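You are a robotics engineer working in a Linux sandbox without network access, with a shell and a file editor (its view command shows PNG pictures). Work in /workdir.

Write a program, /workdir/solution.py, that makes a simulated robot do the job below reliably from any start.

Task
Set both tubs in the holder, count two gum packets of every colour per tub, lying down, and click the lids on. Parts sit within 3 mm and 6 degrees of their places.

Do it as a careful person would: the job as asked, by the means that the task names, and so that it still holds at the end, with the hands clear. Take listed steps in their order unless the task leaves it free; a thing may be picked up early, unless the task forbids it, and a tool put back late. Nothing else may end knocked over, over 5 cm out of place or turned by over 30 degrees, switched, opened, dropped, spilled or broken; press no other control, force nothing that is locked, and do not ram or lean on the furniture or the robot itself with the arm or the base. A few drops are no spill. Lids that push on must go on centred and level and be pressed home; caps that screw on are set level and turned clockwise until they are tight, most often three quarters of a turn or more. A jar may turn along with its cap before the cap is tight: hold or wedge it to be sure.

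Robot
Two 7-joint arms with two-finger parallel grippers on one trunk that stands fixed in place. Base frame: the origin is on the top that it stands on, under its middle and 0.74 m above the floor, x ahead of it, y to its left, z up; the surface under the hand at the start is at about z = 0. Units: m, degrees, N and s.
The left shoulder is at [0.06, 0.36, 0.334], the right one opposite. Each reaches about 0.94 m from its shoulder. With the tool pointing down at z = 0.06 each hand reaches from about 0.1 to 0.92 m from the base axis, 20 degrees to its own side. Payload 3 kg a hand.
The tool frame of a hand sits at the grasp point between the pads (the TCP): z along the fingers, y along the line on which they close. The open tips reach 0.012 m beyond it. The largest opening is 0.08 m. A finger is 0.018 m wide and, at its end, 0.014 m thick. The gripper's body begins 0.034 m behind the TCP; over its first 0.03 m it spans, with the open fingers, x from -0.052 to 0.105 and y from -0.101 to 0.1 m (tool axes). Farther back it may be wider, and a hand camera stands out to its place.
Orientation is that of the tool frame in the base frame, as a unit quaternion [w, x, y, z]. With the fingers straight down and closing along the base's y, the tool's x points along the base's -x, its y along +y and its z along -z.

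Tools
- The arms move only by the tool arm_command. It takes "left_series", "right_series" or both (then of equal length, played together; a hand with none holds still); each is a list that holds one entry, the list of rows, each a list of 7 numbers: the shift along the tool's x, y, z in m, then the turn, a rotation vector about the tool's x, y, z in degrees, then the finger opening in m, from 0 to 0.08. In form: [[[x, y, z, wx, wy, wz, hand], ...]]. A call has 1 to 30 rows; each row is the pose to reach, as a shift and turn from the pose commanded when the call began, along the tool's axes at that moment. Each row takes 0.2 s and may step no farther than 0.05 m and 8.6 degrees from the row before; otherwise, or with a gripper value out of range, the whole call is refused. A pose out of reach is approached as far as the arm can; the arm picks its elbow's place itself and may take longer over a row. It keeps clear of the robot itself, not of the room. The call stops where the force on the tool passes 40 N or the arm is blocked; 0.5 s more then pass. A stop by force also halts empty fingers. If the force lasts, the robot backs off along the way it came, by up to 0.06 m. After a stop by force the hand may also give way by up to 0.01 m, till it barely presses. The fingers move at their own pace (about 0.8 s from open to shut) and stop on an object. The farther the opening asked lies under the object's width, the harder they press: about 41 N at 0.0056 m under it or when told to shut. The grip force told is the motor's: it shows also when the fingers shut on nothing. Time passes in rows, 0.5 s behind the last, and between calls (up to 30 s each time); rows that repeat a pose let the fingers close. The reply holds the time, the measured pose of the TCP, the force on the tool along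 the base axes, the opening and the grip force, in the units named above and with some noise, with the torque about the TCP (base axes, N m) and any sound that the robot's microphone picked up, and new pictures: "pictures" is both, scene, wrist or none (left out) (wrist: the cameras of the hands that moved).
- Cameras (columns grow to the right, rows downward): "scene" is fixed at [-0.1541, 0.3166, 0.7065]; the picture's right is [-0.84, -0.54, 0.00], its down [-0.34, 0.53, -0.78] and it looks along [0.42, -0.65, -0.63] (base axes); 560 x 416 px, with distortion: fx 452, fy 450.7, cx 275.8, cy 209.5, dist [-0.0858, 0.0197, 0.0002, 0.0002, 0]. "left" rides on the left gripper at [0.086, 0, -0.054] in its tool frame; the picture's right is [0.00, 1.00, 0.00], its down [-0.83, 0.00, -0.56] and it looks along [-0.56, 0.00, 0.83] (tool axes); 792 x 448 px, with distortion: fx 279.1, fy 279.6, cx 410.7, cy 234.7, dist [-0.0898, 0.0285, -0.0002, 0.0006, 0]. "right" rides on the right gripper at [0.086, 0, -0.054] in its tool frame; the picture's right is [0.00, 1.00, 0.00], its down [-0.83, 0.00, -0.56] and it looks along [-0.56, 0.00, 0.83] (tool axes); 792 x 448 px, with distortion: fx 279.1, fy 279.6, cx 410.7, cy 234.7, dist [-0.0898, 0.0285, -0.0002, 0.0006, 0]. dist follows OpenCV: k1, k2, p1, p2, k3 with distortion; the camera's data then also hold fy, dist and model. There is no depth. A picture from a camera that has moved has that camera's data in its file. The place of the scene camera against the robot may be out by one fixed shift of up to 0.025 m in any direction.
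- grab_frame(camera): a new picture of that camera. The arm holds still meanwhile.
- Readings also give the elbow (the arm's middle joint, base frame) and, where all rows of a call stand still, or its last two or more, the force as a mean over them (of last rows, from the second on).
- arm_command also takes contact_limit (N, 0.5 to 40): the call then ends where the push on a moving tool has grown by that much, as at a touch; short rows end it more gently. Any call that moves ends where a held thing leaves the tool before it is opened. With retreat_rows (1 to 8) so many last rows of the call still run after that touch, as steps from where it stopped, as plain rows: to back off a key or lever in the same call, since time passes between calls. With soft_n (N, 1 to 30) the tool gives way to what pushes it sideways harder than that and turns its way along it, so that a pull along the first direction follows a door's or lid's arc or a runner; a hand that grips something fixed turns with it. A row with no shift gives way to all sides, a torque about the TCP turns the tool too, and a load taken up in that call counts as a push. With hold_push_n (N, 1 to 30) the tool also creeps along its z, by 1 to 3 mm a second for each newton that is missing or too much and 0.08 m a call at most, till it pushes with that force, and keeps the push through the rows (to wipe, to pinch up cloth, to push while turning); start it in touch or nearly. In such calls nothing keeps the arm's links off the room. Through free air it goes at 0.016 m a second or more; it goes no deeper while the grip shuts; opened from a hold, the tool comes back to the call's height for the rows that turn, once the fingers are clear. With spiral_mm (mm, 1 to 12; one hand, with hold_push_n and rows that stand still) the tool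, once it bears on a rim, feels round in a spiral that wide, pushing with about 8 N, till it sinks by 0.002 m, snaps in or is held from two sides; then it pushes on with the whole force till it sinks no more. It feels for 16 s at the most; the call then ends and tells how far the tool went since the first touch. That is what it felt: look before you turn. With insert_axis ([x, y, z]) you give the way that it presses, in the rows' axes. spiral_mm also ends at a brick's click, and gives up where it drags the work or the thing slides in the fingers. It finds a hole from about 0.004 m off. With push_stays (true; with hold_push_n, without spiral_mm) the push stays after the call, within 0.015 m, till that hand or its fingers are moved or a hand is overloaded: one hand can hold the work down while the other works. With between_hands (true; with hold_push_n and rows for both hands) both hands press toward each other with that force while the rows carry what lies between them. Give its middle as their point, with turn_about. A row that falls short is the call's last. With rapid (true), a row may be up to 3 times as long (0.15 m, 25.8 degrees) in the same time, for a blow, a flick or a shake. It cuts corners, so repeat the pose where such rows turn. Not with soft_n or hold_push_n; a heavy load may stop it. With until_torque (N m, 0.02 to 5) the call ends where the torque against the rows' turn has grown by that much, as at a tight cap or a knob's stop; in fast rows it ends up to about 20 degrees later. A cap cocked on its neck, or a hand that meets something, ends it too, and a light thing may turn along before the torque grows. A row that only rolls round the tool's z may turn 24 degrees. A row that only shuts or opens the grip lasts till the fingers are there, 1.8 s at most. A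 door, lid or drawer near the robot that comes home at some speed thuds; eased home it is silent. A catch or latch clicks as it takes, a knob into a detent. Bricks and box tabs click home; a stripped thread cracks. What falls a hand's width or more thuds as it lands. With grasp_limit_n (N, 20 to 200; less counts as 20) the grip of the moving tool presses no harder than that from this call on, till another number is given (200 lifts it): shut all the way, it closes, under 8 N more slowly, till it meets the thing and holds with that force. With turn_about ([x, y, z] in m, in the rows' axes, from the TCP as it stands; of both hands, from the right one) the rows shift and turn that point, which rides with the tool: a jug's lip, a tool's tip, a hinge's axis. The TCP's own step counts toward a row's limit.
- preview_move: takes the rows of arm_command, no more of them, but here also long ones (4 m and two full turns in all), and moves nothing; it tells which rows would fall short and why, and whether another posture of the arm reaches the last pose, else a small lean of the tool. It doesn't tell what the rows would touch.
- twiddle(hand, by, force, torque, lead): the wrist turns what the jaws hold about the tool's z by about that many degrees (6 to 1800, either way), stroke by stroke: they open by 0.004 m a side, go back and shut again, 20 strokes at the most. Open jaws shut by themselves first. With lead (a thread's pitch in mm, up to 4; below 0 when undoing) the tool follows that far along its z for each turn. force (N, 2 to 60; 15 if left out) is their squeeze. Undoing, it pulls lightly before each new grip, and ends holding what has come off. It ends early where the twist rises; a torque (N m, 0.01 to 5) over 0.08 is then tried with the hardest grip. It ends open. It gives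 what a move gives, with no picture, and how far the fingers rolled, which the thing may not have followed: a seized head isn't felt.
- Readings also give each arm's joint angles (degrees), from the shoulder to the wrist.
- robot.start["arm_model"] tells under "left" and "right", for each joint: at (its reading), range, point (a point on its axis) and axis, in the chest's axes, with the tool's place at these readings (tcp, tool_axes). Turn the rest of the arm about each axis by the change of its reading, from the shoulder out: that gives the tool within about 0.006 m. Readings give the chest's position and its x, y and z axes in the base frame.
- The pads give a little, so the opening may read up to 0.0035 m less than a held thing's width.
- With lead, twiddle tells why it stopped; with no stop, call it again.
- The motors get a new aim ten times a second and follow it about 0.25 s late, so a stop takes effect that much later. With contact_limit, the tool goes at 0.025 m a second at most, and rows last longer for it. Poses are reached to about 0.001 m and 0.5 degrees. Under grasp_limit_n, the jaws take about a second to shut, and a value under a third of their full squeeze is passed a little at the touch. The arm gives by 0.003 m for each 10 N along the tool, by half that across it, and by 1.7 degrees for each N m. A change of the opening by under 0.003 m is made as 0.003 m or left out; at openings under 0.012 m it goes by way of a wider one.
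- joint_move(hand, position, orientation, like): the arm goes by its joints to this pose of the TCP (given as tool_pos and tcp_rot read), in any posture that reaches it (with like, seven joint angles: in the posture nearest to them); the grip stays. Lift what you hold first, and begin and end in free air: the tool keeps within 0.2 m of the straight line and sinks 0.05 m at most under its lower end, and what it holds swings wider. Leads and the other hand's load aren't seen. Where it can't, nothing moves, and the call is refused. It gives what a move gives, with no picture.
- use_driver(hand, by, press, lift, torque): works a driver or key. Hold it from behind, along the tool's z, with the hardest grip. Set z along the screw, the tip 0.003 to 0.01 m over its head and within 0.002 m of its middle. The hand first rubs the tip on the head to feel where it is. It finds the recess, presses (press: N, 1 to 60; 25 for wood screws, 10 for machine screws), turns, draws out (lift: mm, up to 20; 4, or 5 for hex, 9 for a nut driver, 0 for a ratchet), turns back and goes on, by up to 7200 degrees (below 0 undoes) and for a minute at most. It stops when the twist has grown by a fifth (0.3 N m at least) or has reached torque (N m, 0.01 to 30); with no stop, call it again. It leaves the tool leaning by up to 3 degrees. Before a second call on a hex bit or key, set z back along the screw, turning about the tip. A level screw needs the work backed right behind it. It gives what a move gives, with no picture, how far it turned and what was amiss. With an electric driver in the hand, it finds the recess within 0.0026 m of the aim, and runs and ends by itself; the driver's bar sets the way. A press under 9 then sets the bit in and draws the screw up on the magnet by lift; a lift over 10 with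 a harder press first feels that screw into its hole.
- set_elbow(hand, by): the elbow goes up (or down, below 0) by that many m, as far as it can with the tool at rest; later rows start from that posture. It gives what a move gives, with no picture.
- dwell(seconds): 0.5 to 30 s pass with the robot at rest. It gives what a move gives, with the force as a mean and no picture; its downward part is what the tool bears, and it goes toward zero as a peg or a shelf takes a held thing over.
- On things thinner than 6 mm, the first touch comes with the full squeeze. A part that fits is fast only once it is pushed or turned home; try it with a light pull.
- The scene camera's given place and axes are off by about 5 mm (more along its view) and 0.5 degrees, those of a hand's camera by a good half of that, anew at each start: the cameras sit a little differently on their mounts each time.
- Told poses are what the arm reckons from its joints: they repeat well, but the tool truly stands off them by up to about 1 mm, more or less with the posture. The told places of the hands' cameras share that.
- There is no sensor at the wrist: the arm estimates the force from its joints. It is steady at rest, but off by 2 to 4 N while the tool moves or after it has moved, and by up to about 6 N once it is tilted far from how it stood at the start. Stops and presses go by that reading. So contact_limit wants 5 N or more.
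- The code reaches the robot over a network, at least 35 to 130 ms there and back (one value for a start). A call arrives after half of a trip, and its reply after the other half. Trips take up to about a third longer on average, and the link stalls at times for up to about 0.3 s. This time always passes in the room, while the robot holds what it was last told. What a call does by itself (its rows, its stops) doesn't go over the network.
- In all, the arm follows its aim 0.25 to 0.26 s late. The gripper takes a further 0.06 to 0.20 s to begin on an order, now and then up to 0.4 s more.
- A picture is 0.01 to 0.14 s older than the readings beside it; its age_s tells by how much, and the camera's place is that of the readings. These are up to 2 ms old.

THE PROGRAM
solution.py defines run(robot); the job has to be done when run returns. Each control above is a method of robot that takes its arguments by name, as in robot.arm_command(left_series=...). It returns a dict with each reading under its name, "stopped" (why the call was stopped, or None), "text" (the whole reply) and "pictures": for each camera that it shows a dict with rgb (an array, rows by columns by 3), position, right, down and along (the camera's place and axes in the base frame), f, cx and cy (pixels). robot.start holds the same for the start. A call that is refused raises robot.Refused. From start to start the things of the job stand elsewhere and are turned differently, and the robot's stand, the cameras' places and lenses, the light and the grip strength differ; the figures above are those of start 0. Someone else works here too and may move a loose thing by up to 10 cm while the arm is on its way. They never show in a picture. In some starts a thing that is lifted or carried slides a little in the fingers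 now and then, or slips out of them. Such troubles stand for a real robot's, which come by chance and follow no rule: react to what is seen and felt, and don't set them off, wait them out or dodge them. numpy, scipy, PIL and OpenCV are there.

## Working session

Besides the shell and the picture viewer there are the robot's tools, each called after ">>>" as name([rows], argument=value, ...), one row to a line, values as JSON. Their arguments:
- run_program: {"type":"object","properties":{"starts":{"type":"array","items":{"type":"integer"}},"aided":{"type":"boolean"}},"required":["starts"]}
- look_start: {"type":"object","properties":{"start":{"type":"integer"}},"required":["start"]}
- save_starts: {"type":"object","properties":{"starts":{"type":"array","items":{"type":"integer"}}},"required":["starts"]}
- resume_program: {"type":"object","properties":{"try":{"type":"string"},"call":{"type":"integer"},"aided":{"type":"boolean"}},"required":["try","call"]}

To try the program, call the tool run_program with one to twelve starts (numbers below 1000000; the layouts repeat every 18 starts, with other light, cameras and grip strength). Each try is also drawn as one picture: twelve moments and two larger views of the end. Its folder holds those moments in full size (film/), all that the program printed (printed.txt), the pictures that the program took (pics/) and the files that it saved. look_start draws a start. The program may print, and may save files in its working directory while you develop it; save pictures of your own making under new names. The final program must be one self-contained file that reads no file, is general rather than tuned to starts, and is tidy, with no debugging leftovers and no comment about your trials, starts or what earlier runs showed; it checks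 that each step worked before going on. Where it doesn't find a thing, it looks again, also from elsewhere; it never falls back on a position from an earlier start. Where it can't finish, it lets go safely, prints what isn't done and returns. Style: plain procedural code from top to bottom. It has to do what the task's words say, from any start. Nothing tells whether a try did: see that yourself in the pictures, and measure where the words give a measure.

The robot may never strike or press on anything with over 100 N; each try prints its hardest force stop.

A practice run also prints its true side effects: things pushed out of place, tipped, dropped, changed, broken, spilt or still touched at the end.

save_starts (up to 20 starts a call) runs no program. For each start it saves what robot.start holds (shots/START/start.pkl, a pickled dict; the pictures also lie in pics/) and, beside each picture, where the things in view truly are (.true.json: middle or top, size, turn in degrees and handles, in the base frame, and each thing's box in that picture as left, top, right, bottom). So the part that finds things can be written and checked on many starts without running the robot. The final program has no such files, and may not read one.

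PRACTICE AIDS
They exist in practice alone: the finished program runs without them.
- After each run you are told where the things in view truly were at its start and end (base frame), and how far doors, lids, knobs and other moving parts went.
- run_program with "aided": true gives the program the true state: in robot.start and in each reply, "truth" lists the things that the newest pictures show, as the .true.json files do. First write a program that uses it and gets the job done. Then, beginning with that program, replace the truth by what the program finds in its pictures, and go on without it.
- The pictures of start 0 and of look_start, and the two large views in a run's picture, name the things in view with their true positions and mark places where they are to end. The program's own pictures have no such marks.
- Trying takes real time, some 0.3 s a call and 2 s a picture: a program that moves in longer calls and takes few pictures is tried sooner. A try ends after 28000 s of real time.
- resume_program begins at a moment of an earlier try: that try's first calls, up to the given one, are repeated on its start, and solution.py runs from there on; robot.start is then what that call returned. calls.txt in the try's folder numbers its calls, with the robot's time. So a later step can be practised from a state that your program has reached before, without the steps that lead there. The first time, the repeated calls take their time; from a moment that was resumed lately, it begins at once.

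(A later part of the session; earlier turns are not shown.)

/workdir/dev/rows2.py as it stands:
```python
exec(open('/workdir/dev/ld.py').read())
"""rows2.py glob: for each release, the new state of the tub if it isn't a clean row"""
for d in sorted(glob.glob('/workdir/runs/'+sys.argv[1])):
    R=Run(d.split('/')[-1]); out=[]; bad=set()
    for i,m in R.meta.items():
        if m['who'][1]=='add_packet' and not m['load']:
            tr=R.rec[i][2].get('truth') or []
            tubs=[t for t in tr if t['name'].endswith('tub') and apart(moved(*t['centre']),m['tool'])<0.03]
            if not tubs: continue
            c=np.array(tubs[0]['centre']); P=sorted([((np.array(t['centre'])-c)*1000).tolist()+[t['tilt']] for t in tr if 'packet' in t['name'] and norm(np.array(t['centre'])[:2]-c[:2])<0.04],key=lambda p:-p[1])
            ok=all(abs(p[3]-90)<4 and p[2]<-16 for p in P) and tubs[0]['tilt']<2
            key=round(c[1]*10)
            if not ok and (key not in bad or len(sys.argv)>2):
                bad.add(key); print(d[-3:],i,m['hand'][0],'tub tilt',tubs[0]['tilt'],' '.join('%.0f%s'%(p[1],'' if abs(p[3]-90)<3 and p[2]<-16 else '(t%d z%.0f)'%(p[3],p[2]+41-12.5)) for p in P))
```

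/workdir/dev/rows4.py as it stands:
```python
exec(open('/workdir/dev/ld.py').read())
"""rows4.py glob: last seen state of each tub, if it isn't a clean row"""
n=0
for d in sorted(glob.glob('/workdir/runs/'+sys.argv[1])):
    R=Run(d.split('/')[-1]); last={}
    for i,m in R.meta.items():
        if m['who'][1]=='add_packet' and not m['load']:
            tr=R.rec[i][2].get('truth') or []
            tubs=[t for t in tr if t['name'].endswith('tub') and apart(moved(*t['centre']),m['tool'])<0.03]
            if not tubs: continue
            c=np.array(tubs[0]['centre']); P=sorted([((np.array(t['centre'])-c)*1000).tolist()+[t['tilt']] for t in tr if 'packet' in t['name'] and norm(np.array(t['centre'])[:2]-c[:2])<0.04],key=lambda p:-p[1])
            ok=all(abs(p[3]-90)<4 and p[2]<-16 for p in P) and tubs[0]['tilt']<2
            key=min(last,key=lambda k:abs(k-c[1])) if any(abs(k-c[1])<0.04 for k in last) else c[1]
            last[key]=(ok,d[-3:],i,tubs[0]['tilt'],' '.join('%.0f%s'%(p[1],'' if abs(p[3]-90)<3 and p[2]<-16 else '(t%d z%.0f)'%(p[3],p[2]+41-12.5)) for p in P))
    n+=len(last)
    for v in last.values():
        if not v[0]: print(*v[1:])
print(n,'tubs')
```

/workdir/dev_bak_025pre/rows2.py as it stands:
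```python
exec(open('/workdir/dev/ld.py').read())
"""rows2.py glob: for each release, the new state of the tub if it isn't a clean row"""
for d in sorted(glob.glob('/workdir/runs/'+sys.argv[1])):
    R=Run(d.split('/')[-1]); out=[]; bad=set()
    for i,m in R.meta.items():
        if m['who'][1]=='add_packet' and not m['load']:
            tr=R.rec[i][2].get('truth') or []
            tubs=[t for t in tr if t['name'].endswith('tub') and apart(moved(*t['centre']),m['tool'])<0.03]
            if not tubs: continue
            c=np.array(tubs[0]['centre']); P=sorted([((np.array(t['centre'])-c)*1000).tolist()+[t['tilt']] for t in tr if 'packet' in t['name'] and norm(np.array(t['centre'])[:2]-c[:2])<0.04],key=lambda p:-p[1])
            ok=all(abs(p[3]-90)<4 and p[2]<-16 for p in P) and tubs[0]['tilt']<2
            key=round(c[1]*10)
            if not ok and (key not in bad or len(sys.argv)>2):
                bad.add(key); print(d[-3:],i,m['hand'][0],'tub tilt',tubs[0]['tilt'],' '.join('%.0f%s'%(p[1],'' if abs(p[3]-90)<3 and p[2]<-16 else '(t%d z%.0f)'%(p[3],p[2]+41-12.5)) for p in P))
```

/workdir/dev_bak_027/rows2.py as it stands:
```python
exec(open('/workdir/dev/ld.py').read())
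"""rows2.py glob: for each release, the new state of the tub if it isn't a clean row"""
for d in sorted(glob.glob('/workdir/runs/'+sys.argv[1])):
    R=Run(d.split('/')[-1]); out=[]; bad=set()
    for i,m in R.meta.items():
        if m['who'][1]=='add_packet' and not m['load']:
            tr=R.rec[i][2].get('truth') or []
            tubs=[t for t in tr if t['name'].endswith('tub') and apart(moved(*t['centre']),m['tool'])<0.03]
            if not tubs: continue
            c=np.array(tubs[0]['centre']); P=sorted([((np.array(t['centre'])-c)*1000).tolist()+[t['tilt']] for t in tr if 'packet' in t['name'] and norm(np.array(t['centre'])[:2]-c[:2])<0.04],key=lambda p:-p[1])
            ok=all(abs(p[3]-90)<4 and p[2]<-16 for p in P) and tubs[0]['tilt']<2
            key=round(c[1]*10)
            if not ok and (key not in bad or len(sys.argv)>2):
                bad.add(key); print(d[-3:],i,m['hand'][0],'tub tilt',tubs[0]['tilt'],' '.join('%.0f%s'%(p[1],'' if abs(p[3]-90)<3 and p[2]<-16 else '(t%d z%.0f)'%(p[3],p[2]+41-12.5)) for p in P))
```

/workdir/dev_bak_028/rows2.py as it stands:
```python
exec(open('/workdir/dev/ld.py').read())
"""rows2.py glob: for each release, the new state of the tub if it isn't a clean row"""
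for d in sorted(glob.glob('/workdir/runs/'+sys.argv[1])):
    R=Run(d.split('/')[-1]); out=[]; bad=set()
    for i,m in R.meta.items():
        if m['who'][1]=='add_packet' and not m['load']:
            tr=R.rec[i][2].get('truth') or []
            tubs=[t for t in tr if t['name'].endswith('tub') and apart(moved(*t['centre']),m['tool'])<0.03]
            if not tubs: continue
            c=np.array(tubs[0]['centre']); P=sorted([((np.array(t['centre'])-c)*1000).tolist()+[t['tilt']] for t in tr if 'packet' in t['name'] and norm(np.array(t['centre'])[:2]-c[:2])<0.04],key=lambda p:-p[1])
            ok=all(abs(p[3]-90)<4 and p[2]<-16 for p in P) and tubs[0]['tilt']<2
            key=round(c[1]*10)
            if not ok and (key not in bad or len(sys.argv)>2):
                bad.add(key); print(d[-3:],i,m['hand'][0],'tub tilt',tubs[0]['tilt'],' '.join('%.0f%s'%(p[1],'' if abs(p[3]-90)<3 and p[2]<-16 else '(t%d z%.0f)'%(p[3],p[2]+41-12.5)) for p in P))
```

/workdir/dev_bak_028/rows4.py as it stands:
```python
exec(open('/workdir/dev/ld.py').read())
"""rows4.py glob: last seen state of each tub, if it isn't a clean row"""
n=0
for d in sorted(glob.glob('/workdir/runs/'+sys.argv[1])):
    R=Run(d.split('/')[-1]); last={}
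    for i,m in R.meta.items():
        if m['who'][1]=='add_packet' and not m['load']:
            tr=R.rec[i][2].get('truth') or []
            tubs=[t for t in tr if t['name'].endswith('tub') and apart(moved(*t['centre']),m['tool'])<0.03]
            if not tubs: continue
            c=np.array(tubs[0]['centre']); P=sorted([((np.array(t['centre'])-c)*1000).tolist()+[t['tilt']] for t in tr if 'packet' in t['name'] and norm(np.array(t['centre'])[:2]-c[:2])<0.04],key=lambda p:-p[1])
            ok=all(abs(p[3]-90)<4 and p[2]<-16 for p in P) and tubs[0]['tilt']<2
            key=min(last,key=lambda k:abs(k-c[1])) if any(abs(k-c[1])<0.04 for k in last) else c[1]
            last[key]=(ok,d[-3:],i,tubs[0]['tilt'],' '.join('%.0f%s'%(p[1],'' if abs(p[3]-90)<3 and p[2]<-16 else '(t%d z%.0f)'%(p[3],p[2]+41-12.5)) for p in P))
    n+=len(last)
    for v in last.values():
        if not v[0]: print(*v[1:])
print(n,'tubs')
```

>>> run_program(starts=[324,325,326,327,328,329,330,331,332,333,334,335], aided=true)

```text
start 324: the program ran to its end; ended at 1051 s after 553 calls; force stops 0; side effects: none; picture: runs/039_start324/film.png
truly, at the start (base frame, m): clear gum tub middle [0.068, -0.132, 0.033], turned -137.0 degrees; thick gum packet middle [0.167, -0.552, 0.019], turned 23.0 degrees; thick gum packet middle [0.185, -0.594, 0.019], turned 23.0 degrees; thick gum packet middle [0.313, -0.121, 0.019], turned -1.0 degrees; thick gum packet middle [0.392, -0.03, 0.019], turned -1.0 degrees; thick gum packet middle [0.391, -0.076, 0.019], turned -1.0 degrees; thick gum packet middle [0.391, -0.122, 0.019], turned -1.0 degrees; thick gum packet middle [0.315, 0.017, 0.019], turned -1.0 degrees; thick gum packet middle [0.314, -0.029, 0.019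], turned -1.0 degrees; clear gum tub middle [0.418, -0.436, 0.033], turned 5.0 degrees; thick gum packet middle [0.222, -0.679, 0.019], turned 23.0 degrees; thick gum packet middle [0.294, -0.648, 0.019], turned 23.0 degrees; thick gum packet middle [0.239, -0.521, 0.019], turned 23.0 degrees; thick gum packet middle [0.257, -0.563, 0.019], turned 23.0 degrees; thick gum packet middle [0.204, -0.637, 0.019], turned 23.0 degrees; thick gum packet middle [0.275, -0.606, 0.019], turned 23.0 degrees
truly, at the end (base frame, m): clear gum tub middle [0.321, -0.277, 0.041], turned 90.0 degrees; thick gum packet middle [0.321, -0.398, 0.023], turned -180.0 degrees; thick gum packet middle [0.322, -0.387, 0.023], turned -180.0 degrees; thick gum packet middle [0.321, -0.406, 0.023], turned -180.0 degrees; clear gum tub middle [0.321, -0.382, 0.041], turned -90.0 degrees; thick gum packet middle [0.322, -0.307, 0.023], turned -179.0 degrees; thick gum packet middle [0.322, -0.414, 0.023], turned -180.0 degrees; red tub lid middle [0.321, -0.382, 0.076], turned -90.0 degrees; red tub lid middle [0.321, -0.277, 0.076], turned -90.0 degrees; wooden lollipop rack middle [0.29, 0.755, 0.016], turned -90.0 degrees; wooden gum rack middle [0.226, -0.594, 0.007], turned -67.0 degrees
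Both tubs are filled and closed.
calls 553 pics 105 real 1238s cpu 111s setbacks 0 []

start 325: the program ran to its end; ended at 975 s after 539 calls; force stops 0; side effects: none; picture: runs/039_start325/film.png
truly, at the start (base frame, m): clear gum tub middle [0.426, 0.146, 0.033], turned -165.0 degrees; thick gum packet middle [0.256, -0.291, 0.019], turned 36.0 degrees; thick gum packet middle [0.283, -0.328, 0.019], turned 36.0 degrees; thick gum packet middle [0.226, 0.19, 0.019], turned 2.0 degrees; thick gum packet middle [0.3, 0.285, 0.019], turned 2.0 degrees; thick gum packet middle [0.302, 0.239, 0.019], turned 2.0 degrees; thick gum packet middle [0.304, 0.193, 0.019], turned 2.0 degrees; thick gum packet middle [0.221, 0.328, 0.019], turned 2.0 degrees; thick gum packet middle [0.222, 0.282, 0.019], turned 2.0 degrees; clear gum tub middle [0.495, -0.058, 0.033], turned -81.0 degrees; thick gum packet middle [0.338, -0.402, 0.019], turned 36.0 degrees; thick gum packet middle [0.401, -0.356, 0.019], turned 36.0 degrees; thick gum packet middle [0.319, -0.245, 0.019], turned 36.0 degrees; thick gum packet middle [0.346, -0.282, 0.019], turned 36.0 degrees; thick gum packet middle [0.311, -0.365, 0.019], turned 36.0 degrees; thick gum packet middle [0.373, -0.319, 0.019], turned 36.0 degrees
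truly, at the end (base frame, m): thick gum packet middle [0.32, 0.053, 0.023], turned 0.0 degrees; thick gum packet middle [0.321, 0.028, 0.023], turned -179.0 degrees; clear gum tub middle [0.321, 0.021, 0.041], turned -90.0 degrees; thick gum packet middle [0.32, 0.045, 0.023], turned 0.0 degrees; thick gum packet middle [0.32, 0.037, 0.023], turned 0.0 degrees; thick gum packet middle [0.321, 0.016, 0.023], turned -1.0 degrees; thick gum packet middle [0.32, 0.006, 0.023], turned -180.0 degrees; red tub lid middle [0.321, -0.082, 0.076], turned 90.0 degrees; red tub lid middle [0.321, 0.021, 0.076], turned -90.0 degrees
Both tubs are filled and closed.
calls 539 pics 102 real 1088s cpu 49s setbacks 0 []

start 326: the program ran to its end; ended at 1084 s after 612 calls; force stops 0; side effects: none; picture: runs/039_start326/film.png
truly, at the start (base frame, m): clear gum tub middle [0.524, 0.272, 0.033], turned 173.0 degrees; thick gum packet middle [0.33, -0.245, 0.019], turned -36.0 degrees; thick gum packet middle [0.303, -0.282, 0.019], turned -36.0 degrees; thick gum packet middle [0.239, 0.216, 0.019], turned -11.0 degrees; thick gum packet middle [0.334, 0.29, 0.019], turned -11.0 degrees; thick gum packet middle [0.325, 0.245, 0.019], turned -11.0 degrees; thick gum packet middle [0.316, 0.2, 0.019], turned -11.0 degrees; thick gum packet middle [0.266, 0.351, 0.019], turned -11.0 degrees; thick gum packet middle [0.257, 0.306, 0.019], turned -11.0 degrees; clear gum tub middle [0.428, -0.064, 0.033], turned 151.0 degrees; thick gum packet middle [0.25, -0.357, 0.019], turned -36.0 degrees; thick gum packet middle [0.313, -0.402, 0.019], turned -36.0 degrees; thick gum packet middle [0.394, -0.29, 0.019], turned -36.0 degrees; thick gum packet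 middle [0.367, -0.327, 0.019], turned -36.0 degrees; thick gum packet middle [0.277, -0.319, 0.019], turned -36.0 degrees; thick gum packet middle [0.34, -0.365, 0.019], turned -36.0 degrees
truly, at the end (base frame, m): clear gum tub middle [0.321, 0.021, 0.041], turned 90.0 degrees; thick gum packet middle [0.321, 0.053, 0.023], turned 0.0 degrees; thick gum packet middle [0.32, 0.045, 0.023], turned 0.0 degrees; thick gum packet middle [0.32, 0.028, 0.023], turned -180.0 degrees; thick gum packet middle [0.321, 0.017, 0.023], turned 0.0 degrees; thick gum packet middle [0.32, 0.007, 0.023], turned 0.0 degrees; clear gum tub middle [0.321, -0.081, 0.041], turned -90.0 degrees; thick gum packet middle [0.321, -0.049, 0.023], turned -180.0 degrees; thick gum packet middle [0.32, 0.037, 0.023], turned 0.0 degrees; thick gum packet middle [0.321, -0.009, 0.023], turned 0.0 degrees; thick gum packet middle [0.322, -0.001, 0.023], turned 180.0 degrees; red tub lid middle [0.321, 0.021, 0.076], turned -90.0 degrees; red tub lid middle [0.321, -0.081, 0.076], turned -90.0 degrees; lollipop middle [0.291, 0.618, 0.053], turned 21.0 degrees
Both tubs are filled and closed.
calls 612 pics 103 real 1203s cpu 63s setbacks 1 ['151 the tub does not go into its pocket']

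start 327: the program ran to its end; ended at 1232 s after 620 calls; force stops 0; side effects: none; picture: runs/039_start327/film.png
truly, at the start (base frame, m): clear gum tub middle [0.062, 0.151, 0.033], turned -113.0 degrees; thick gum packet middle [0.396, -0.075, 0.019], turned 2.0 degrees; thick gum packet middle [0.398, -0.121, 0.019], turned 2.0 degrees; thick gum packet middle [0.308, 0.259, 0.019], turned -2.0 degrees; thick gum packet middle [0.388, 0.349, 0.019], turned -2.0 degrees; thick gum packet middle [0.387, 0.303, 0.019], turned -2.0 degrees; thick gum packet middle [0.386, 0.257, 0.019], turned -2.0 degrees; thick gum packet middle [0.312, 0.397, 0.019], turned -2.0 degrees; thick gum packet middle [0.31, 0.351, 0.019], turned -2.0 degrees; thick gum packet middle [0.401, -0.213, 0.019], turned 2.0 degrees; thick gum packet middle [0.479, -0.21, 0.019], turned 2.0 degrees; thick gum packet middle [0.474, -0.072, 0.019], turned 2.0 degrees; thick gum packet middle [0.476, -0.118, 0.019], turned 2.0 degrees; thick gum packet middle [0.399, -0.167, 0.019], turned 2.0 degrees; thick gum packet middle [0.477, -0.164, 0.019], turned 2.0 degrees; thick gum packet middle [0.309, 0.305, 0.019], turned -2.0 degrees
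truly, at the end (base frame, m): clear gum tub middle [0.321, 0.123, 0.041], turned -90.0 degrees; thick gum packet middle [0.321, 0.154, 0.023], turned 0.0 degrees; thick gum packet middle [0.321, 0.146, 0.023], turned 0.0 degrees; thick gum packet middle [0.32, 0.129, 0.023], turned 0.0 degrees; thick gum packet middle [0.321, 0.138, 0.023], turned -180.0 degrees; thick gum packet middle [0.32, 0.118, 0.023], turned 180.0 degrees; thick gum packet middle [0.323, 0.108, 0.023], turned -180.0 degrees; thick gum packet middle [0.321, 0.092, 0.023], turned 0.0 degrees; thick gum packet middle [0.322, 0.1, 0.023], turned 0.0 degrees; clear gum tub middle [0.32, 0.017, 0.041], turned 90.0 degrees; thick gum packet middle [0.321, 0.041, 0.023], turned -180.0 degrees; thick gum packet middle [0.321, 0.049, 0.023], turned -180.0 degrees; thick gum packet middle [0.321, 0.023, 0.023], turned -179.0 degrees; thick gum packet middle [0.32, 0.033, 0.023], turned -180.0 degrees; thick gum packet middle [0.32, 0.011, 0.023], turned 180.0 degrees; thick gum packet middle [0.322, 0.001, 0.023], turned -180.0 degrees
Both tubs are filled and closed.
calls 620 pics 112 real 1413s cpu 158s setbacks 6 ['88 a tub is not where it was', '142 the right arm has no clear way', '142 the right arm has no clear way', "158 the tub can't be brought to its place"]

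start 328: the program ran to its end; ended at 1020 s after 562 calls; force stops 0; side effects: none; picture: runs/039_start328/film.png
truly, at the start (base frame, m): clear gum tub middle [0.588, 0.257, 0.033], turned 28.0 degrees; thick gum packet middle [0.294, -0.197, 0.019], turned -13.0 degrees; thick gum packet middle [0.283, -0.242, 0.019], turned -13.0 degrees; thick gum packet middle [0.184, 0.182, 0.019], turned -29.0 degrees; thick gum packet middle [0.297, 0.225, 0.019], turned -29.0 degrees; thick gum packet middle [0.274, 0.185, 0.019], turned -29.0 degrees; thick gum packet middle [0.252, 0.145, 0.019], turned -29.0 degrees; thick gum packet middle [0.25, 0.303, 0.019], turned -29.0 degrees; thick gum packet middle [0.228, 0.263, 0.019], turned -29.0 degrees; clear gum tub middle [0.416, 0.022, 0.033], turned -107.0 degrees; thick gum packet middle [0.262, -0.332, 0.019], turned -13.0 degrees; thick gum packet middle [0.338, -0.349, 0.019], turned -13.0 degrees; thick gum packet middle [0.37, -0.215, 0.019], turned -13.0 degrees; thick gum packet middle [0.359, -0.26, 0.019], turned -13.0 degrees; thick gum packet middle [0.273, -0.287, 0.019], turned -13.0 degrees; thick gum packet middle [0.349, -0.304, 0.019], turned -13.0 degrees
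truly, at the end (base frame, m): clear gum tub middle [0.32, 0.022, 0.041], turned -90.0 degrees; thick gum packet middle [0.321, -0.057, 0.023], turned -180.0 degrees; thick gum packet middle [0.319, 0.054, 0.023], turned 180.0 degrees; thick gum packet middle [0.322, 0.03, 0.023], turned 0.0 degrees; thick gum packet middle [0.321, -0.074, 0.023], turned 0.0 degrees; thick gum packet middle [0.322, 0.016, 0.023], turned 0.0 degrees; thick gum packet middle [0.32, 0.006, 0.023], turned 0.0 degrees; thick gum packet middle [0.32, -0.104, 0.023], turned 0.0 degrees; thick gum packet middle [0.321, -0.112, 0.023], turned 0.0 degrees; clear gum tub middle [0.321, -0.081, 0.041], turned -90.0 degrees; thick gum packet middle [0.321, -0.049, 0.023], turned -180.0 degrees; thick gum packet middle [0.32, 0.046, 0.023], turned 180.0 degrees; thick gum packet middle [0.321, 0.038, 0.023], turned 180.0 degrees; thick gum packet middle [0.32, -0.066, 0.023], turned 0.0 degrees; thick gum packet middle [0.32, -0.087, 0.023], turned 180.0 degrees; thick gum packet middle [0.32, -0.096, 0.023], turned 0.0 degrees
Both tubs are filled and closed.
calls 562 pics 101 real 1134s cpu 60s setbacks 0 []

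start 329: the program ran to its end; ended at 920 s after 525 calls; force stops 0; side effects: none; picture: runs/039_start329/film.png
truly, at the start (base frame, m): clear gum tub middle [0.362, 0.022, 0.033], turned -7.0 degrees; thick gum packet middle [0.208, -0.215, 0.019], turned -10.0 degrees; thick gum packet middle [0.2, -0.261, 0.019], turned -10.0 degrees; thick gum packet middle [0.254, 0.156, 0.019], turned 1.0 degrees; thick gum packet middle [0.331, 0.249, 0.019], turned 1.0 degrees; thick gum packet middle [0.331, 0.203, 0.019], turned 1.0 degrees; thick gum packet middle [0.332, 0.157, 0.019], turned 1.0 degrees; thick gum packet middle [0.252, 0.294, 0.019], turned 1.0 degrees; thick gum packet middle [0.253, 0.248, 0.019], turned 1.0 degrees; clear gum tub middle [0.473, -0.271, 0.033], turned -84.0 degrees; thick gum packet middle [0.184, -0.351, 0.019], turned -10.0 degrees; thick gum packet middle [0.261, -0.365, 0.019], turned -10.0 degrees; thick gum packet middle [0.285, -0.229, 0.019], turned -10.0 degrees; thick gum packet middle [0.277, -0.274, 0.019], turned -10.0 degrees; thick gum packet middle [0.192, -0.306, 0.019], turned -10.0 degrees; thick gum packet middle [0.269, -0.319, 0.019], turned -10.0 degrees
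truly, at the end (base frame, m): clear gum tub middle [0.271, 0.022, 0.041], turned 90.0 degrees; thick gum packet middle [0.271, -0.059, 0.023], turned 0.0 degrees; thick gum packet middle [0.271, 0.053, 0.023], turned -1.0 degrees; thick gum packet middle [0.272, 0.028, 0.023], turned 0.0 degrees; thick gum packet middle [0.272, -0.076, 0.023], turned -180.0 degrees; thick gum packet middle [0.271, -0.088, 0.023], turned 0.0 degrees; thick gum packet middle [0.272, -0.097, 0.023], turned 0.0 degrees; thick gum packet middle [0.272, -0.002, 0.023], turned 0.0 degrees; thick gum packet middle [0.271, -0.106, 0.023], turned 180.0 degrees; clear gum tub middle [0.27, -0.082, 0.041], turned -90.0 degrees; thick gum packet middle [0.273, 0.045, 0.023], turned 179.0 degrees; thick gum packet middle [0.268, -0.051, 0.023], turned 0.0 degrees; thick gum packet middle [0.274, 0.037, 0.023], turned 179.0 degrees; thick gum packet middle [0.27, -0.067, 0.023], turned 1.0 degrees; thick gum packet middle [0.27, 0.015, 0.023], turned -180.0 degrees; thick gum packet middle [0.273, 0.007, 0.023], turned -180.0 degrees
Both tubs are filled and closed.
calls 525 pics 100 real 1063s cpu 46s setbacks 1 ['360 the right hand was held up']

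start 330: the program ran to its end; ended at 981 s after 537 calls; force stops 0; side effects: none; picture: runs/039_start330/film.png
truly, at the start (base frame, m): clear gum tub middle [0.441, -0.207, 0.033], turned -133.0 degrees; thick gum packet middle [0.162, -0.574, 0.019], turned 37.0 degrees; thick gum packet middle [0.189, -0.611, 0.019], turned 37.0 degrees; thick gum packet middle [0.143, -0.211, 0.019], turned -25.0 degrees; thick gum packet middle [0.252, -0.161, 0.019], turned -25.0 degrees; thick gum packet middle [0.233, -0.202, 0.019], turned -25.0 degrees; thick gum packet middle [0.213, -0.244, 0.019], turned -25.0 degrees; thick gum packet middle [0.201, -0.086, 0.019], turned -25.0 degrees; thick gum packet middle [0.182, -0.127, 0.019], turned -25.0 degrees; clear gum tub middle [0.417, -0.377, 0.033], turned -3.0 degrees; thick gum packet middle [0.244, -0.685, 0.019], turned 37.0 degrees; thick gum packet middle [0.307, -0.638, 0.019], turned 37.0 degrees; thick gum packet middle [0.224, -0.528, 0.019], turned 37.0 degrees; thick gum packet middle [0.252, -0.565, 0.019], turned 37.0 degrees; thick gum packet middle [0.217, -0.648, 0.019], turned 37.0 degrees; thick gum packet middle [0.279, -0.602, 0.019], turned 37.0 degrees
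truly, at the end (base frame, m): clear gum tub middle [0.32, -0.278, 0.041], turned -90.0 degrees; thick gum packet middle [0.32, -0.255, 0.023], turned -179.0 degrees; thick gum packet middle [0.32, -0.247, 0.023], turned -179.0 degrees; thick gum packet middle [0.32, -0.273, 0.023], turned 0.0 degrees; thick gum packet middle [0.321, -0.366, 0.023], turned 0.0 degrees; thick gum packet middle [0.321, -0.397, 0.023], turned 0.0 degrees; thick gum packet middle [0.32, -0.387, 0.023], turned 0.0 degrees; thick gum packet middle [0.321, -0.405, 0.023], turned 0.0 degrees; thick gum packet middle [0.323, -0.31, 0.023], turned 0.0 degrees; clear gum tub middle [0.321, -0.382, 0.041], turned -90.0 degrees; thick gum packet middle [0.324, -0.358, 0.023], turned 0.0 degrees; thick gum packet middle [0.321, -0.35, 0.023], turned 0.0 degrees; thick gum packet middle [0.322, -0.263, 0.023], turned 0.0 degrees; thick gum packet middle [0.322, -0.377, 0.023], turned 1.0 degrees; thick gum packet middle [0.321, -0.294, 0.023], turned -180.0 degrees; thick gum packet middle [0.321, -0.284, 0.023], turned 0.0 degrees
Both tubs are filled and closed.
calls 537 pics 99 real 1121s cpu 73s setbacks 0 []

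start 331: the program ran to its end; ended at 976 s after 516 calls; force stops 0; side effects: none; picture: runs/039_start331/film.png
truly, at the start (base frame, m): clear gum tub middle [0.408, -0.415, 0.033], turned 99.0 degrees; thick gum packet middle [0.231, -0.575, 0.019], turned -26.0 degrees; thick gum packet middle [0.211, -0.616, 0.019], turned -26.0 degrees; thick gum packet middle [0.263, -0.259, 0.019], turned 24.0 degrees; thick gum packet middle [0.298, -0.143, 0.019], turned 24.0 degrees; thick gum packet middle [0.316, -0.185, 0.019], turned 24.0 degrees; thick gum packet middle [0.335, -0.227, 0.019], turned 24.0 degrees; thick gum packet middle [0.208, -0.132, 0.019], turned 24.0 degrees; thick gum packet middle [0.226, -0.174, 0.019], turned 24.0 degrees; clear gum tub middle [0.45, -0.664, 0.033], turned -17.0 degrees; thick gum packet middle [0.171, -0.699, 0.019], turned -26.0 degrees; thick gum packet middle [0.241, -0.733, 0.019], turned -26.0 degrees; thick gum packet middle [0.302, -0.609, 0.019], turned -26.0 degrees; thick gum packet middle [0.281, -0.65, 0.019], turned -26.0 degrees; thick gum packet middle [0.191, -0.657, 0.019], turned -26.0 degrees; thick gum packet middle [0.261, -0.692, 0.019], turned -26.0 degrees
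truly, at the end (base frame, m): clear gum tub middle [0.321, -0.378, 0.041], turned 90.0 degrees; thick gum packet middle [0.322, -0.355, 0.023], turned 1.0 degrees; thick gum packet middle [0.32, -0.347, 0.023], turned 1.0 degrees; thick gum packet middle [0.321, -0.363, 0.023], turned -179.0 degrees; thick gum packet middle [0.321, -0.485, 0.023], turned 0.0 degrees; thick gum packet middle [0.321, -0.495, 0.023], turned 0.0 degrees; thick gum packet middle [0.322, -0.503, 0.023], turned 1.0 degrees; thick gum packet middle [0.32, -0.402, 0.023], turned -179.0 degrees; clear gum tub middle [0.321, -0.482, 0.041], turned -90.0 degrees; thick gum packet middle [0.321, -0.373, 0.023], turned 0.0 degrees; thick gum packet middle [0.321, -0.474, 0.023], turned 0.0 degrees; thick gum packet middle [0.322, -0.393, 0.023], turned 1.0 degrees; thick gum packet middle [0.321, -0.383, 0.023], turned -1.0 degrees; thick gum packet middle [0.322, -0.41, 0.023], turned -179.0 degrees; thick gum packet middle [0.321, -0.511, 0.023], turned 1.0 degrees; red tub lid middle [0.321, -0.378, 0.076], turned -90.0 degrees
Both tubs are filled and closed.
calls 516 pics 103 real 1120s cpu 89s setbacks 1 ['78 a tub is not where it was']

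start 332: the program ran to its end; ended at 954 s after 527 calls; force stops 0; side effects: none; picture: runs/039_start332/film.png
truly, at the start (base frame, m): clear gum tub middle [0.45, -0.51, 0.033], turned -120.0 degrees; thick gum packet middle [0.132, -0.622, 0.019], turned 36.0 degrees; thick gum packet middle [0.159, -0.659, 0.019], turned 36.0 degrees; thick gum packet middle [0.194, -0.269, 0.019], turned 21.0 degrees; thick gum packet middle [0.233, -0.155, 0.019], turned 21.0 degrees; thick gum packet middle [0.25, -0.198, 0.019], turned 21.0 degrees; thick gum packet middle [0.266, -0.241, 0.019], turned 21.0 degrees; thick gum packet middle [0.144, -0.14, 0.019], turned 21.0 degrees; thick gum packet middle [0.16, -0.183, 0.019], turned 21.0 degrees; clear gum tub middle [0.41, -0.668, 0.033], turned -77.0 degrees; thick gum packet middle [0.213, -0.733, 0.019], turned 36.0 degrees; thick gum packet middle [0.276, -0.687, 0.019], turned 36.0 degrees; thick gum packet middle [0.195, -0.576, 0.019], turned 36.0 degrees; thick gum packet middle [0.222, -0.613, 0.019], turned 36.0 degrees; thick gum packet middle [0.186, -0.696, 0.019], turned 36.0 degrees; thick gum packet middle [0.249, -0.65, 0.019], turned 36.0 degrees
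truly, at the end (base frame, m): clear gum tub middle [0.321, -0.378, 0.041], turned 90.0 degrees; thick gum packet middle [0.324, -0.46, 0.023], turned 180.0 degrees; thick gum packet middle [0.322, -0.451, 0.023], turned 180.0 degrees; thick gum packet middle [0.32, -0.373, 0.023], turned -180.0 degrees; thick gum packet middle [0.32, -0.363, 0.023], turned -179.0 degrees; thick gum packet middle [0.321, -0.394, 0.023], turned -180.0 degrees; thick gum packet middle [0.322, -0.382, 0.023], turned 1.0 degrees; thick gum packet middle [0.321, -0.514, 0.023], turned 0.0 degrees; thick gum packet middle [0.324, -0.506, 0.023], turned 0.0 degrees; clear gum tub middle [0.321, -0.483, 0.041], turned -90.0 degrees; thick gum packet middle [0.32, -0.346, 0.023], turned 1.0 degrees; thick gum packet middle [0.323, -0.355, 0.023], turned 1.0 degrees; thick gum packet middle [0.323, -0.477, 0.023], turned -180.0 degrees; thick gum packet middle [0.324, -0.468, 0.023], turned 180.0 degrees; thick gum packet middle [0.321, -0.498, 0.023], turned 0.0 degrees; thick gum packet middle [0.322, -0.488, 0.023], turned 0.0 degrees
Both tubs are filled and closed.
calls 527 pics 97 real 1126s cpu 64s setbacks 0 []

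start 333: the program ran to its end; ended at 889 s after 503 calls; force stops 0; side effects: none; picture: runs/039_start333/film.png
truly, at the start (base frame, m): clear gum tub middle [0.466, -0.131, 0.033], turned 139.0 degrees; thick gum packet middle [0.291, -0.319, 0.019], turned 0.0 degrees; thick gum packet middle [0.291, -0.365, 0.019], turned 0.0 degrees; thick gum packet middle [0.224, 0.108, 0.019], turned -9.0 degrees; thick gum packet middle [0.315, 0.187, 0.019], turned -9.0 degrees; thick gum packet middle [0.308, 0.142, 0.019], turned -9.0 degrees; thick gum packet middle [0.301, 0.096, 0.019], turned -9.0 degrees; thick gum packet middle [0.244, 0.244, 0.019], turned -9.0 degrees; thick gum packet middle [0.238, 0.199, 0.019], turned -9.0 degrees; clear gum tub middle [0.188, -0.539, 0.033], turned 164.0 degrees; thick gum packet middle [0.291, -0.457, 0.019], turned 0.0 degrees; thick gum packet middle [0.369, -0.457, 0.019], turned 0.0 degrees; thick gum packet middle [0.369, -0.319, 0.019], turned 0.0 degrees; thick gum packet middle [0.369, -0.365, 0.019], turned 0.0 degrees; thick gum packet middle [0.291, -0.411, 0.019], turned 0.0 degrees; thick gum packet middle [0.369, -0.411, 0.019], turned 0.0 degrees
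truly, at the end (base frame, m): clear gum tub middle [0.321, -0.078, 0.041], turned 90.0 degrees; thick gum packet middle [0.321, -0.15, 0.023], turned 1.0 degrees; thick gum packet middle [0.32, -0.167, 0.023], turned 1.0 degrees; thick gum packet middle [0.322, -0.206, 0.023], turned -180.0 degrees; clear gum tub middle [0.321, -0.182, 0.041], turned -90.0 degrees; thick gum packet middle [0.321, -0.159, 0.023], turned 1.0 degrees; thick gum packet middle [0.321, -0.177, 0.023], turned 0.0 degrees; thick gum packet middle [0.32, -0.188, 0.023], turned 0.0 degrees; thick gum packet middle [0.319, -0.198, 0.023], turned 0.0 degrees; thick gum packet middle [0.319, -0.214, 0.023], turned 0.0 degrees; red tub lid middle [0.321, -0.182, 0.076], turned -90.0 degrees; red tub lid middle [0.321, -0.078, 0.076], turned -90.0 degrees; lollipop middle [0.288, 0.846, 0.053], turned -53.0 degrees; lollipop middle [0.289, 0.9, 0.053], turned -16.0 degrees; wooden lollipop rack middle [0.29, 0.955, 0.016], turned -90.0 degrees; black tree stand middle [0.325, 0.71, 0.077], turned -90.0 degrees
Both tubs are filled and closed.
calls 503 pics 96 real 1024s cpu 41s setbacks 0 []

start 334: the program ran to its end; ended at 904 s after 503 calls; force stops 0; side effects: none; picture: runs/039_start334/film.png
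truly, at the start (base frame, m): clear gum tub middle [0.482, 0.265, 0.033], turned 39.0 degrees; thick gum packet middle [0.208, -0.293, 0.019], turned -7.0 degrees; thick gum packet middle [0.202, -0.338, 0.019], turned -7.0 degrees; thick gum packet middle [0.28, 0.017, 0.019], turned 25.0 degrees; thick gum packet middle [0.312, 0.133, 0.019], turned 25.0 degrees; thick gum packet middle [0.332, 0.091, 0.019], turned 25.0 degrees; thick gum packet middle [0.351, 0.049, 0.019], turned 25.0 degrees; thick gum packet middle [0.222, 0.142, 0.019], turned 25.0 degrees; thick gum packet middle [0.242, 0.1, 0.019], turned 25.0 degrees; clear gum tub middle [0.432, -0.248, 0.033], turned 5.0 degrees; thick gum packet middle [0.192, -0.43, 0.019], turned -7.0 degrees; thick gum packet middle [0.269, -0.439, 0.019], turned -7.0 degrees; thick gum packet middle [0.285, -0.302, 0.019], turned -7.0 degrees; thick gum packet middle [0.28, -0.347, 0.019], turned -7.0 degrees; thick gum packet middle [0.197, -0.384, 0.019], turned -7.0 degrees; thick gum packet middle [0.275, -0.393, 0.019], turned -7.0 degrees
truly, at the end (base frame, m): clear gum tub middle [0.321, -0.181, 0.041], turned -90.0 degrees; thick gum packet middle [0.322, -0.046, 0.023], turned 0.0 degrees; thick gum packet middle [0.319, -0.072, 0.023], turned -180.0 degrees; thick gum packet middle [0.321, -0.102, 0.023], turned 0.0 degrees; clear gum tub middle [0.32, -0.078, 0.041], turned 90.0 degrees; thick gum packet middle [0.321, -0.055, 0.023], turned 0.0 degrees; thick gum packet middle [0.319, -0.063, 0.023], turned 0.0 degrees; thick gum packet middle [0.322, -0.084, 0.023], turned 0.0 degrees; thick gum packet middle [0.321, -0.094, 0.023], turned 0.0 degrees; red tub lid middle [0.32, -0.078,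 0.076], turned 90.0 degrees; red tub lid middle [0.321, -0.181, 0.076], turned 90.0 degrees; black tree stand middle [0.325, 0.71, 0.077], turned -90.0 degrees
Both tubs are filled and closed.
calls 503 pics 100 real 1044s cpu 45s setbacks 4 ['246 the left hand was held up', '251 the left hand was held up', '255 the left hand was held up', '259 the left hand was held up']

start 335: the program ran to its end; ended at 1043 s after 570 calls; force stops 0; side effects: none; picture: runs/039_start335/film.png
truly, at the start (base frame, m): clear gum tub middle [0.403, 0.188, 0.033], turned 33.0 degrees; thick gum packet middle [0.268, -0.247, 0.019], turned -7.0 degrees; thick gum packet middle [0.263, -0.293, 0.019], turned -7.0 degrees; thick gum packet middle [0.17, 0.142, 0.019], turned -8.0 degrees; thick gum packet middle [0.261, 0.222, 0.019], turned -8.0 degrees; thick gum packet middle [0.254, 0.176, 0.019], turned -8.0 degrees; thick gum packet middle [0.248, 0.131, 0.019], turned -8.0 degrees; thick gum packet middle [0.191, 0.279, 0.019], turned -8.0 degrees; thick gum packet middle [0.184, 0.233, 0.019], turned -8.0 degrees; clear gum tub middle [0.194, -0.029, 0.033], turned 40.0 degrees; thick gum packet middle [0.252, -0.384, 0.019], turned -7.0 degrees; thick gum packet middle [0.329, -0.394, 0.019], turned -7.0 degrees; thick gum packet middle [0.346, -0.257, 0.019], turned -7.0 degrees; thick gum packet middle [0.34, -0.303, 0.019], turned -7.0 degrees; thick gum packet middle [0.257, -0.339, 0.019], turned -7.0 degrees; thick gum packet middle [0.335, -0.348, 0.019], turned -7.0 degrees
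truly, at the end (base frame, m): clear gum tub middle [0.32, -0.082, 0.041], turned -90.0 degrees; thick gum packet middle [0.32, 0.028, 0.023], turned 0.0 degrees; clear gum tub middle [0.321, 0.021, 0.041], turned 90.0 degrees; thick gum packet middle [0.321, 0.045, 0.023], turned 1.0 degrees; thick gum packet middle [0.321, 0.053, 0.023], turned 1.0 degrees; thick gum packet middle [0.321, 0.037, 0.023], turned 1.0 degrees; red tub lid middle [0.321, 0.021, 0.076], turned 90.0 degrees; red tub lid middle [0.32, -0.082, 0.076], turned 90.0 degrees; lollipop middle [0.289, 0.672, 0.053], turned -16.0 degrees; black tree stand middle [0.325, 0.81, 0.077], turned -90.0 degrees; lollipop middle [0.29, 0.618, 0.053], turned 21.0 degrees
Both tubs are filled and closed.
calls 570 pics 112 real 1207s cpu 97s setbacks 2 ['83 a tub is not where it was', '502 the lid is not in the left hand']
```

```bash
cd /workdir; python3 dev/rows2.py '039*'; python3 dev/rows4.py '039*'; for r in 327 334; do echo "--- $r"; grep '!!!!!\|== easing\|== made\|===== [fst]' runs/039_start$r/log.txt | cut -c1-220; done; dev/lg 039_start326 68 152 | cut -c1-130 | head -50
```

```text
24 tubs
--- 327
===== seat_tub
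===== seat_tub
!!!!! Setback: a tub is not where it was
===== find_again
== made out ('tub', '(0.0008 0.1863 0.0000 y70.6)', 'up', array([-0., -0.,  1.]), 0.95, 'err[-0.2 0.3 0.0 mm 0.6 deg tilt 0]') 20s
== made out ('tub', '(0.0008 0.1859 0.0000 y71.4)', 'up', array([ 0., -0.,  1.]), 0.94, 'err[-0.2 -0.1 0.0 mm 1.4 deg tilt 0]') 25s
===== seat_tub
!!!!! Setback: the right arm has no clear way
===== seat_tub
!!!!! Setback: the right arm has no clear way
===== seat_tub
== easing ('tub', '(0.0008 0.1859 0.0000 y71.4)', ('right', (0.026, 90, -28, 0, 0.0375, 0), 0), np.float64(11.9), '(0.2000 0.2000 0.0000 y0.0)') 3s
===== set_down right
!!!!! Setback: the tub can't be brought to its place
===== set_down right
!!!!! Setback: the tub can't be brought to its place
===== set_down right
!!!!! Setback: the tub can't be brought to its place
===== set_down right
===== find_again
== made out ('tub', '(0.2003 0.1539 0.0000 y0.1)', 'up', array([0., 0., 1.]), 0.95, 'err[0.3 -0.1 0.0 mm 0.1 deg tilt 0]') 18s
===== seat_tub
== easing ('lid', '(0.4050 0.1117 0.0000 y65.1)', ('left', (0.02, 120, 0, 0, 0, 0.0), 0), np.float64(0.3), '(0.4215 0.1403 0.0000 y65.1)') 2s
===== tidy_rack
===== tidy_rack
!!!!! Both tubs are filled and closed.
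--- 334
===== seat_tub
===== seat_tub
!!!!! Setback: the left hand was held up
!!!!! Setback: the left hand was held up
!!!!! Setback: the left hand was held up
!!!!! Setback: the left hand was held up
== easing ('rack', '(0.2387 -0.3700 0.0000 y82.1)', ('left', (0.06, 0, 0, 0, 0.046, -0.039), 0), np.float64(1.7), '(0.2717 -0.3700 0.0000 y82.1)') 2s
===== tidy_rack
===== tidy_rack
!!!!! Both tubs are filled and closed.
68 t149 lower<seat_tub l [0.3207, 0.0208, 0.0704] F [0.0, -0.1, 1.3] op 0.0576 [62, 13, -8, 150, 6, 16, -42]  STOP r15 touch 
69 t150 lower<seat_tub l [0.3206, 0.0211, 0.0707] F [0.7, -1.6, 0.7] op 0.0576 [61, 13, -8, 150, 6, 16, -42]  STOP r2 touch 
70 t151 seat_tub<keep_trying l [0.3205, 0.0224, 0.0778] F [0.0, 0.4, -0.8] op 0.0576 [62, 12, -8, 151, 5, 18, -41]   
71 t152 seat_tub<keep_trying l [0.3209, 0.0254, 0.0783] F [-0.4, -0.4, -0.9] op 0.0576 [61, 12, -8, 151, 6, 18, -42]   
72 t154 lower<seat_tub l [0.3208, 0.0254, 0.0718] F [0.1, 0.6, 1.6] op 0.0576 [60, 13, -7, 151, 6, 17, -43]  STOP r4 touch 
73 t155 lower<seat_tub l [0.3207, 0.0252, 0.0709] F [-0.4, 0.3, -1.1] op 0.0576 [61, 13, -8, 151, 6, 17, -42]  STOP r3 touch 
74 t156 seat_tub<keep_trying l [0.3206, 0.0252, 0.0791] F [-0.4, 0.0, -1.2] op 0.0576 [61, 11, -8, 151, 5, 18, -41]   
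75 t157 seat_tub<keep_trying l [0.3213, 0.0203, 0.0791] F [-0.6, 0.7, -0.8] op 0.0576 [61, 12, -8, 151, 5, 18, -41]   
76 t159 lower<seat_tub l [0.3212, 0.0198, 0.0704] F [-0.2, 0.6, 0.1] op 0.0576 [61, 13, -7, 150, 6, 16, -42]  STOP r6 touch 
77 t160 lower<seat_tub l [0.3209, 0.0194, 0.0697] F [-0.1, 1.3, -1.3] op 0.0576 [60, 14, -7, 150, 6, 16, -42]  STOP r3 touch 
78 t161 seat_tub<keep_trying l [0.3212, 0.0204, 0.0775] F [1.1, 0.7, -0.3] op 0.0576 [61, 12, -7, 151, 5, 17, -41]   
79 t162 seat_tub<keep_trying l [0.3191, 0.0224, 0.0776] F [1.6, -0.1, -0.6] op 0.0576 [61, 12, -7, 151, 5, 18, -41]   
80 t163 lower<seat_tub l [0.319, 0.0225, 0.0708] F [0.5, -0.4, -0.2] op 0.0576 [60, 13, -7, 151, 5, 17, -41]  STOP r5 touch 
81 t164 lower<seat_tub l [0.319, 0.0223, 0.0705] F [0.1, -0.2, -0.3] op 0.0576 [60, 13, -7, 151, 5, 17, -41]  STOP r3 touch 
82 t165 seat_tub<keep_trying l [0.319, 0.0221, 0.0786] F [0.3, -0.6, -0.6] op 0.0576 [61, 12, -7, 151, 4, 18, -40]   
83 t166 seat_tub<keep_trying l [0.323, 0.022, 0.0785] F [-0.6, -0.2, -0.1] op 0.0576 [60, 12, -7, 151, 5, 18, -41]   
84 t168 lower<seat_tub l [0.3234, 0.0221, 0.0722] F [-0.2, -0.3, 0.0] op 0.0576 [60, 13, -7, 150, 5, 16, -42]  STOP r5 touch 
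85 t169 lower<seat_tub l [0.3223, 0.0222, 0.0719] F [-1.0, 1.0, 0.7] op 0.0576 [60, 13, -7, 150, 5, 16, -42]  STOP r3 touch 
86 t170 seat_tub<keep_trying l [0.3224, 0.0221, 0.0802] F [-1.3, -0.2, -0.3] op 0.0576 [60, 12, -7, 151, 4, 18, -41]   
87 t171 seat_tub<keep_trying l [0.3214, 0.0274, 0.0799] F [-0.8, -0.5, -0.4] op 0.0576 [60, 11, -7, 152, 4, 17, -41]   
88 t172 lower<seat_tub l [0.3213, 0.0271, 0.0709] F [-0.6, -0.2, -0.1] op 0.0576 [59, 13, -6, 151, 5, 16, -42]  STOP r5 touch 
89 t174 lower<seat_tub l [0.3212, 0.0272, 0.0709] F [-0.9, 0.4, -0.2] op 0.0576 [59, 13, -6, 151, 5, 16, -42]  STOP r2 touch 
90 t174 seat_tub<keep_trying l [0.3214, 0.0273, 0.0787] F [-0.1, 0.8, -0.7] op 0.0576 [59, 11, -7, 152, 4, 17, -41]   
91 t176 seat_tub<keep_trying l [0.3205, 0.0167, 0.0788] F [-1.2, 1.1, -0.6] op 0.0576 [60, 12, -6, 150, 4, 18, -40]   
92 t177 lower<seat_tub l [0.3204, 0.0164, 0.0708] F [-0.9, 1.1, -0.6] op 0.0576 [60, 14, -6, 150, 4, 17, -41]  STOP r5 touch 
93 t179 lower<seat_tub l [0.3208, 0.0174, 0.0602] F [-1.2, 0.9, -0.6] op 0.0576 [59, 15, -5, 150, 5, 15, -41]  STOP r5 touch 
94 t180 let_go<seat_tub l [0.3208, 0.0174, 0.0602] F [-0.9, 1.0, -1.0] op 0.0796 [59, 15, -5, 150, 5, 15, -41]   
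95 t182 rise<seat_tub l [0.3208, 0.0187, 0.1603] F [-1.4, 0.1, -0.4] op 0.0796 [59, -2, -6, 151, 0, 31, -37]   
===== seat_tub
== come_down ('tub', '(0.4298 -0.0647 0.0000 y151.5)', ('left', (0.08, 180, 0, 0, 0, 0.0), 0), (0.3), 'None')
96 t185 hop<travel joint l [0.4299, -0.0646, 0.1405] F [-2.1, 1.3, -0.7] op 0.0796 [39, 19, 10, 124, -6, 37, -155] like-off 1  
97 t186 snap<come_down l [0.4298, -0.0645, 0.1403] F [-2.0, 1.3, -0.7] op 0.0796 [39, 19, 10, 124, -6, 37, -155]   
     refit tub True [0.94] (0.4265 -0.0627 0.0000 y150.5) moved 3.9 err[-1.5 1.3 0.0 mm -0.5 deg tilt 0] 0.0s
98 t188 come_down<take l [0.4264, -0.0628, 0.0853] F [-1.2, -0.3, -0.8] op 0.0796 [38, 26, 10, 125, -8, 30, -155]   
99 t188 snap<come_down l [0.4265, -0.0628, 0.0856] F [-1.3, -0.5, -0.8] op 0.0796 [38, 26, 10, 125, -8, 30, -155]   
     refit tub True [0.94] (0.4263 -0.0628 0.0000 y150.6) moved 0.2 err[-1.7 1.2 0.0 mm -0.4 deg tilt 0] 0.0s
100 t191 take<fetch l [0.4262, -0.0629, 0.0521] F [-1.1, 1.2, 0.7] op 0.0796 [39, 30, 9, 124, -10, 27, -154]   
101 t192 shut<take l [0.4262, -0.0627, 0.0519] F [-1.2, 1.1, 0.8] op 0.0576 [39, 30, 9, 124, -10, 27, -154]   
102 t194 take<fetch l [0.426, -0.0624, 0.0636] F [-1.0, 1.0, -0.3] op 0.0576 [39, 29, 10, 124, -10, 28, -154]   
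103 t195 rise<take l [0.4265, -0.0624, 0.1398] F [0.4, 0.0, -0.7] op 0.0576 [36, 19, 13, 125, -7, 37, -156]   
104 t199 hop<travel joint l [0.3204, -0.0822, 0.1492] F [0.9, 1.5, 0.0] op 0.0576 [53, 11, 7, 135, -3, 34, -29] like-off 2  
105 t200 seat_tub<keep_trying l [0.321, -0.0817, 0.1051] F [-1.7, 0.9, -0.2] op 0.0576 [53, 17, 6, 135, -4, 28, -27]   
106 t204 lower<seat_tub l [0.321, -0.0821, 0.0692] F [-0.9, 1.1, 1.3] op 0.0574 [53, 22, 6, 134, -6, 24, -26]  STOP r14 touch 
107 t205 lower<seat_tub l [0.321, -0.0821, 0.0692] F [-1.0, 1.1, 1.6] op 0.0574 [53, 22, 6, 134, -6, 24, -26]  STOP r2 touch 
108 t206 seat_tub<keep_trying l [0.321, -0.0818, 0.077] F [-0.2, 1.4, 0.3] op 0.0574 [53, 21, 6, 134, -6, 25, -26]   
109 t207 seat_tub<keep_trying l [0.3208, -0.0798, 0.0772] F [-0.2, -1.9, 0.6] op 0.0574 [52, 21, 7, 135, -5, 24, -28]   
110 t208 lower<seat_tub l [0.321, -0.0799, 0.0694] F [-0.8, 0.1, 0.6] op 0.0574 [53, 22, 6, 134, -6, 23, -26]  STOP r6 touch 
111 t210 lower<seat_tub l [0.3208, -0.0799, 0.0693] F [-0.7, 0.1, 1.1] op 0.0574 [53, 22, 6, 134, -6, 23, -26]  STOP r3 touch 
112 t210 seat_tub<keep_trying l [0.3212, -0.0797, 0.0773] F [-0.9, -1.2, -1.2] op 0.0574 [52, 21, 6, 135, -5, 24, -27]   
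113 t212 seat_tub<keep_trying l [0.321, -0.0825, 0.0767] F [-0.9, 5.2, 0.1] op 0.0574 [52, 22, 6, 134, -5, 26, -26]   
```

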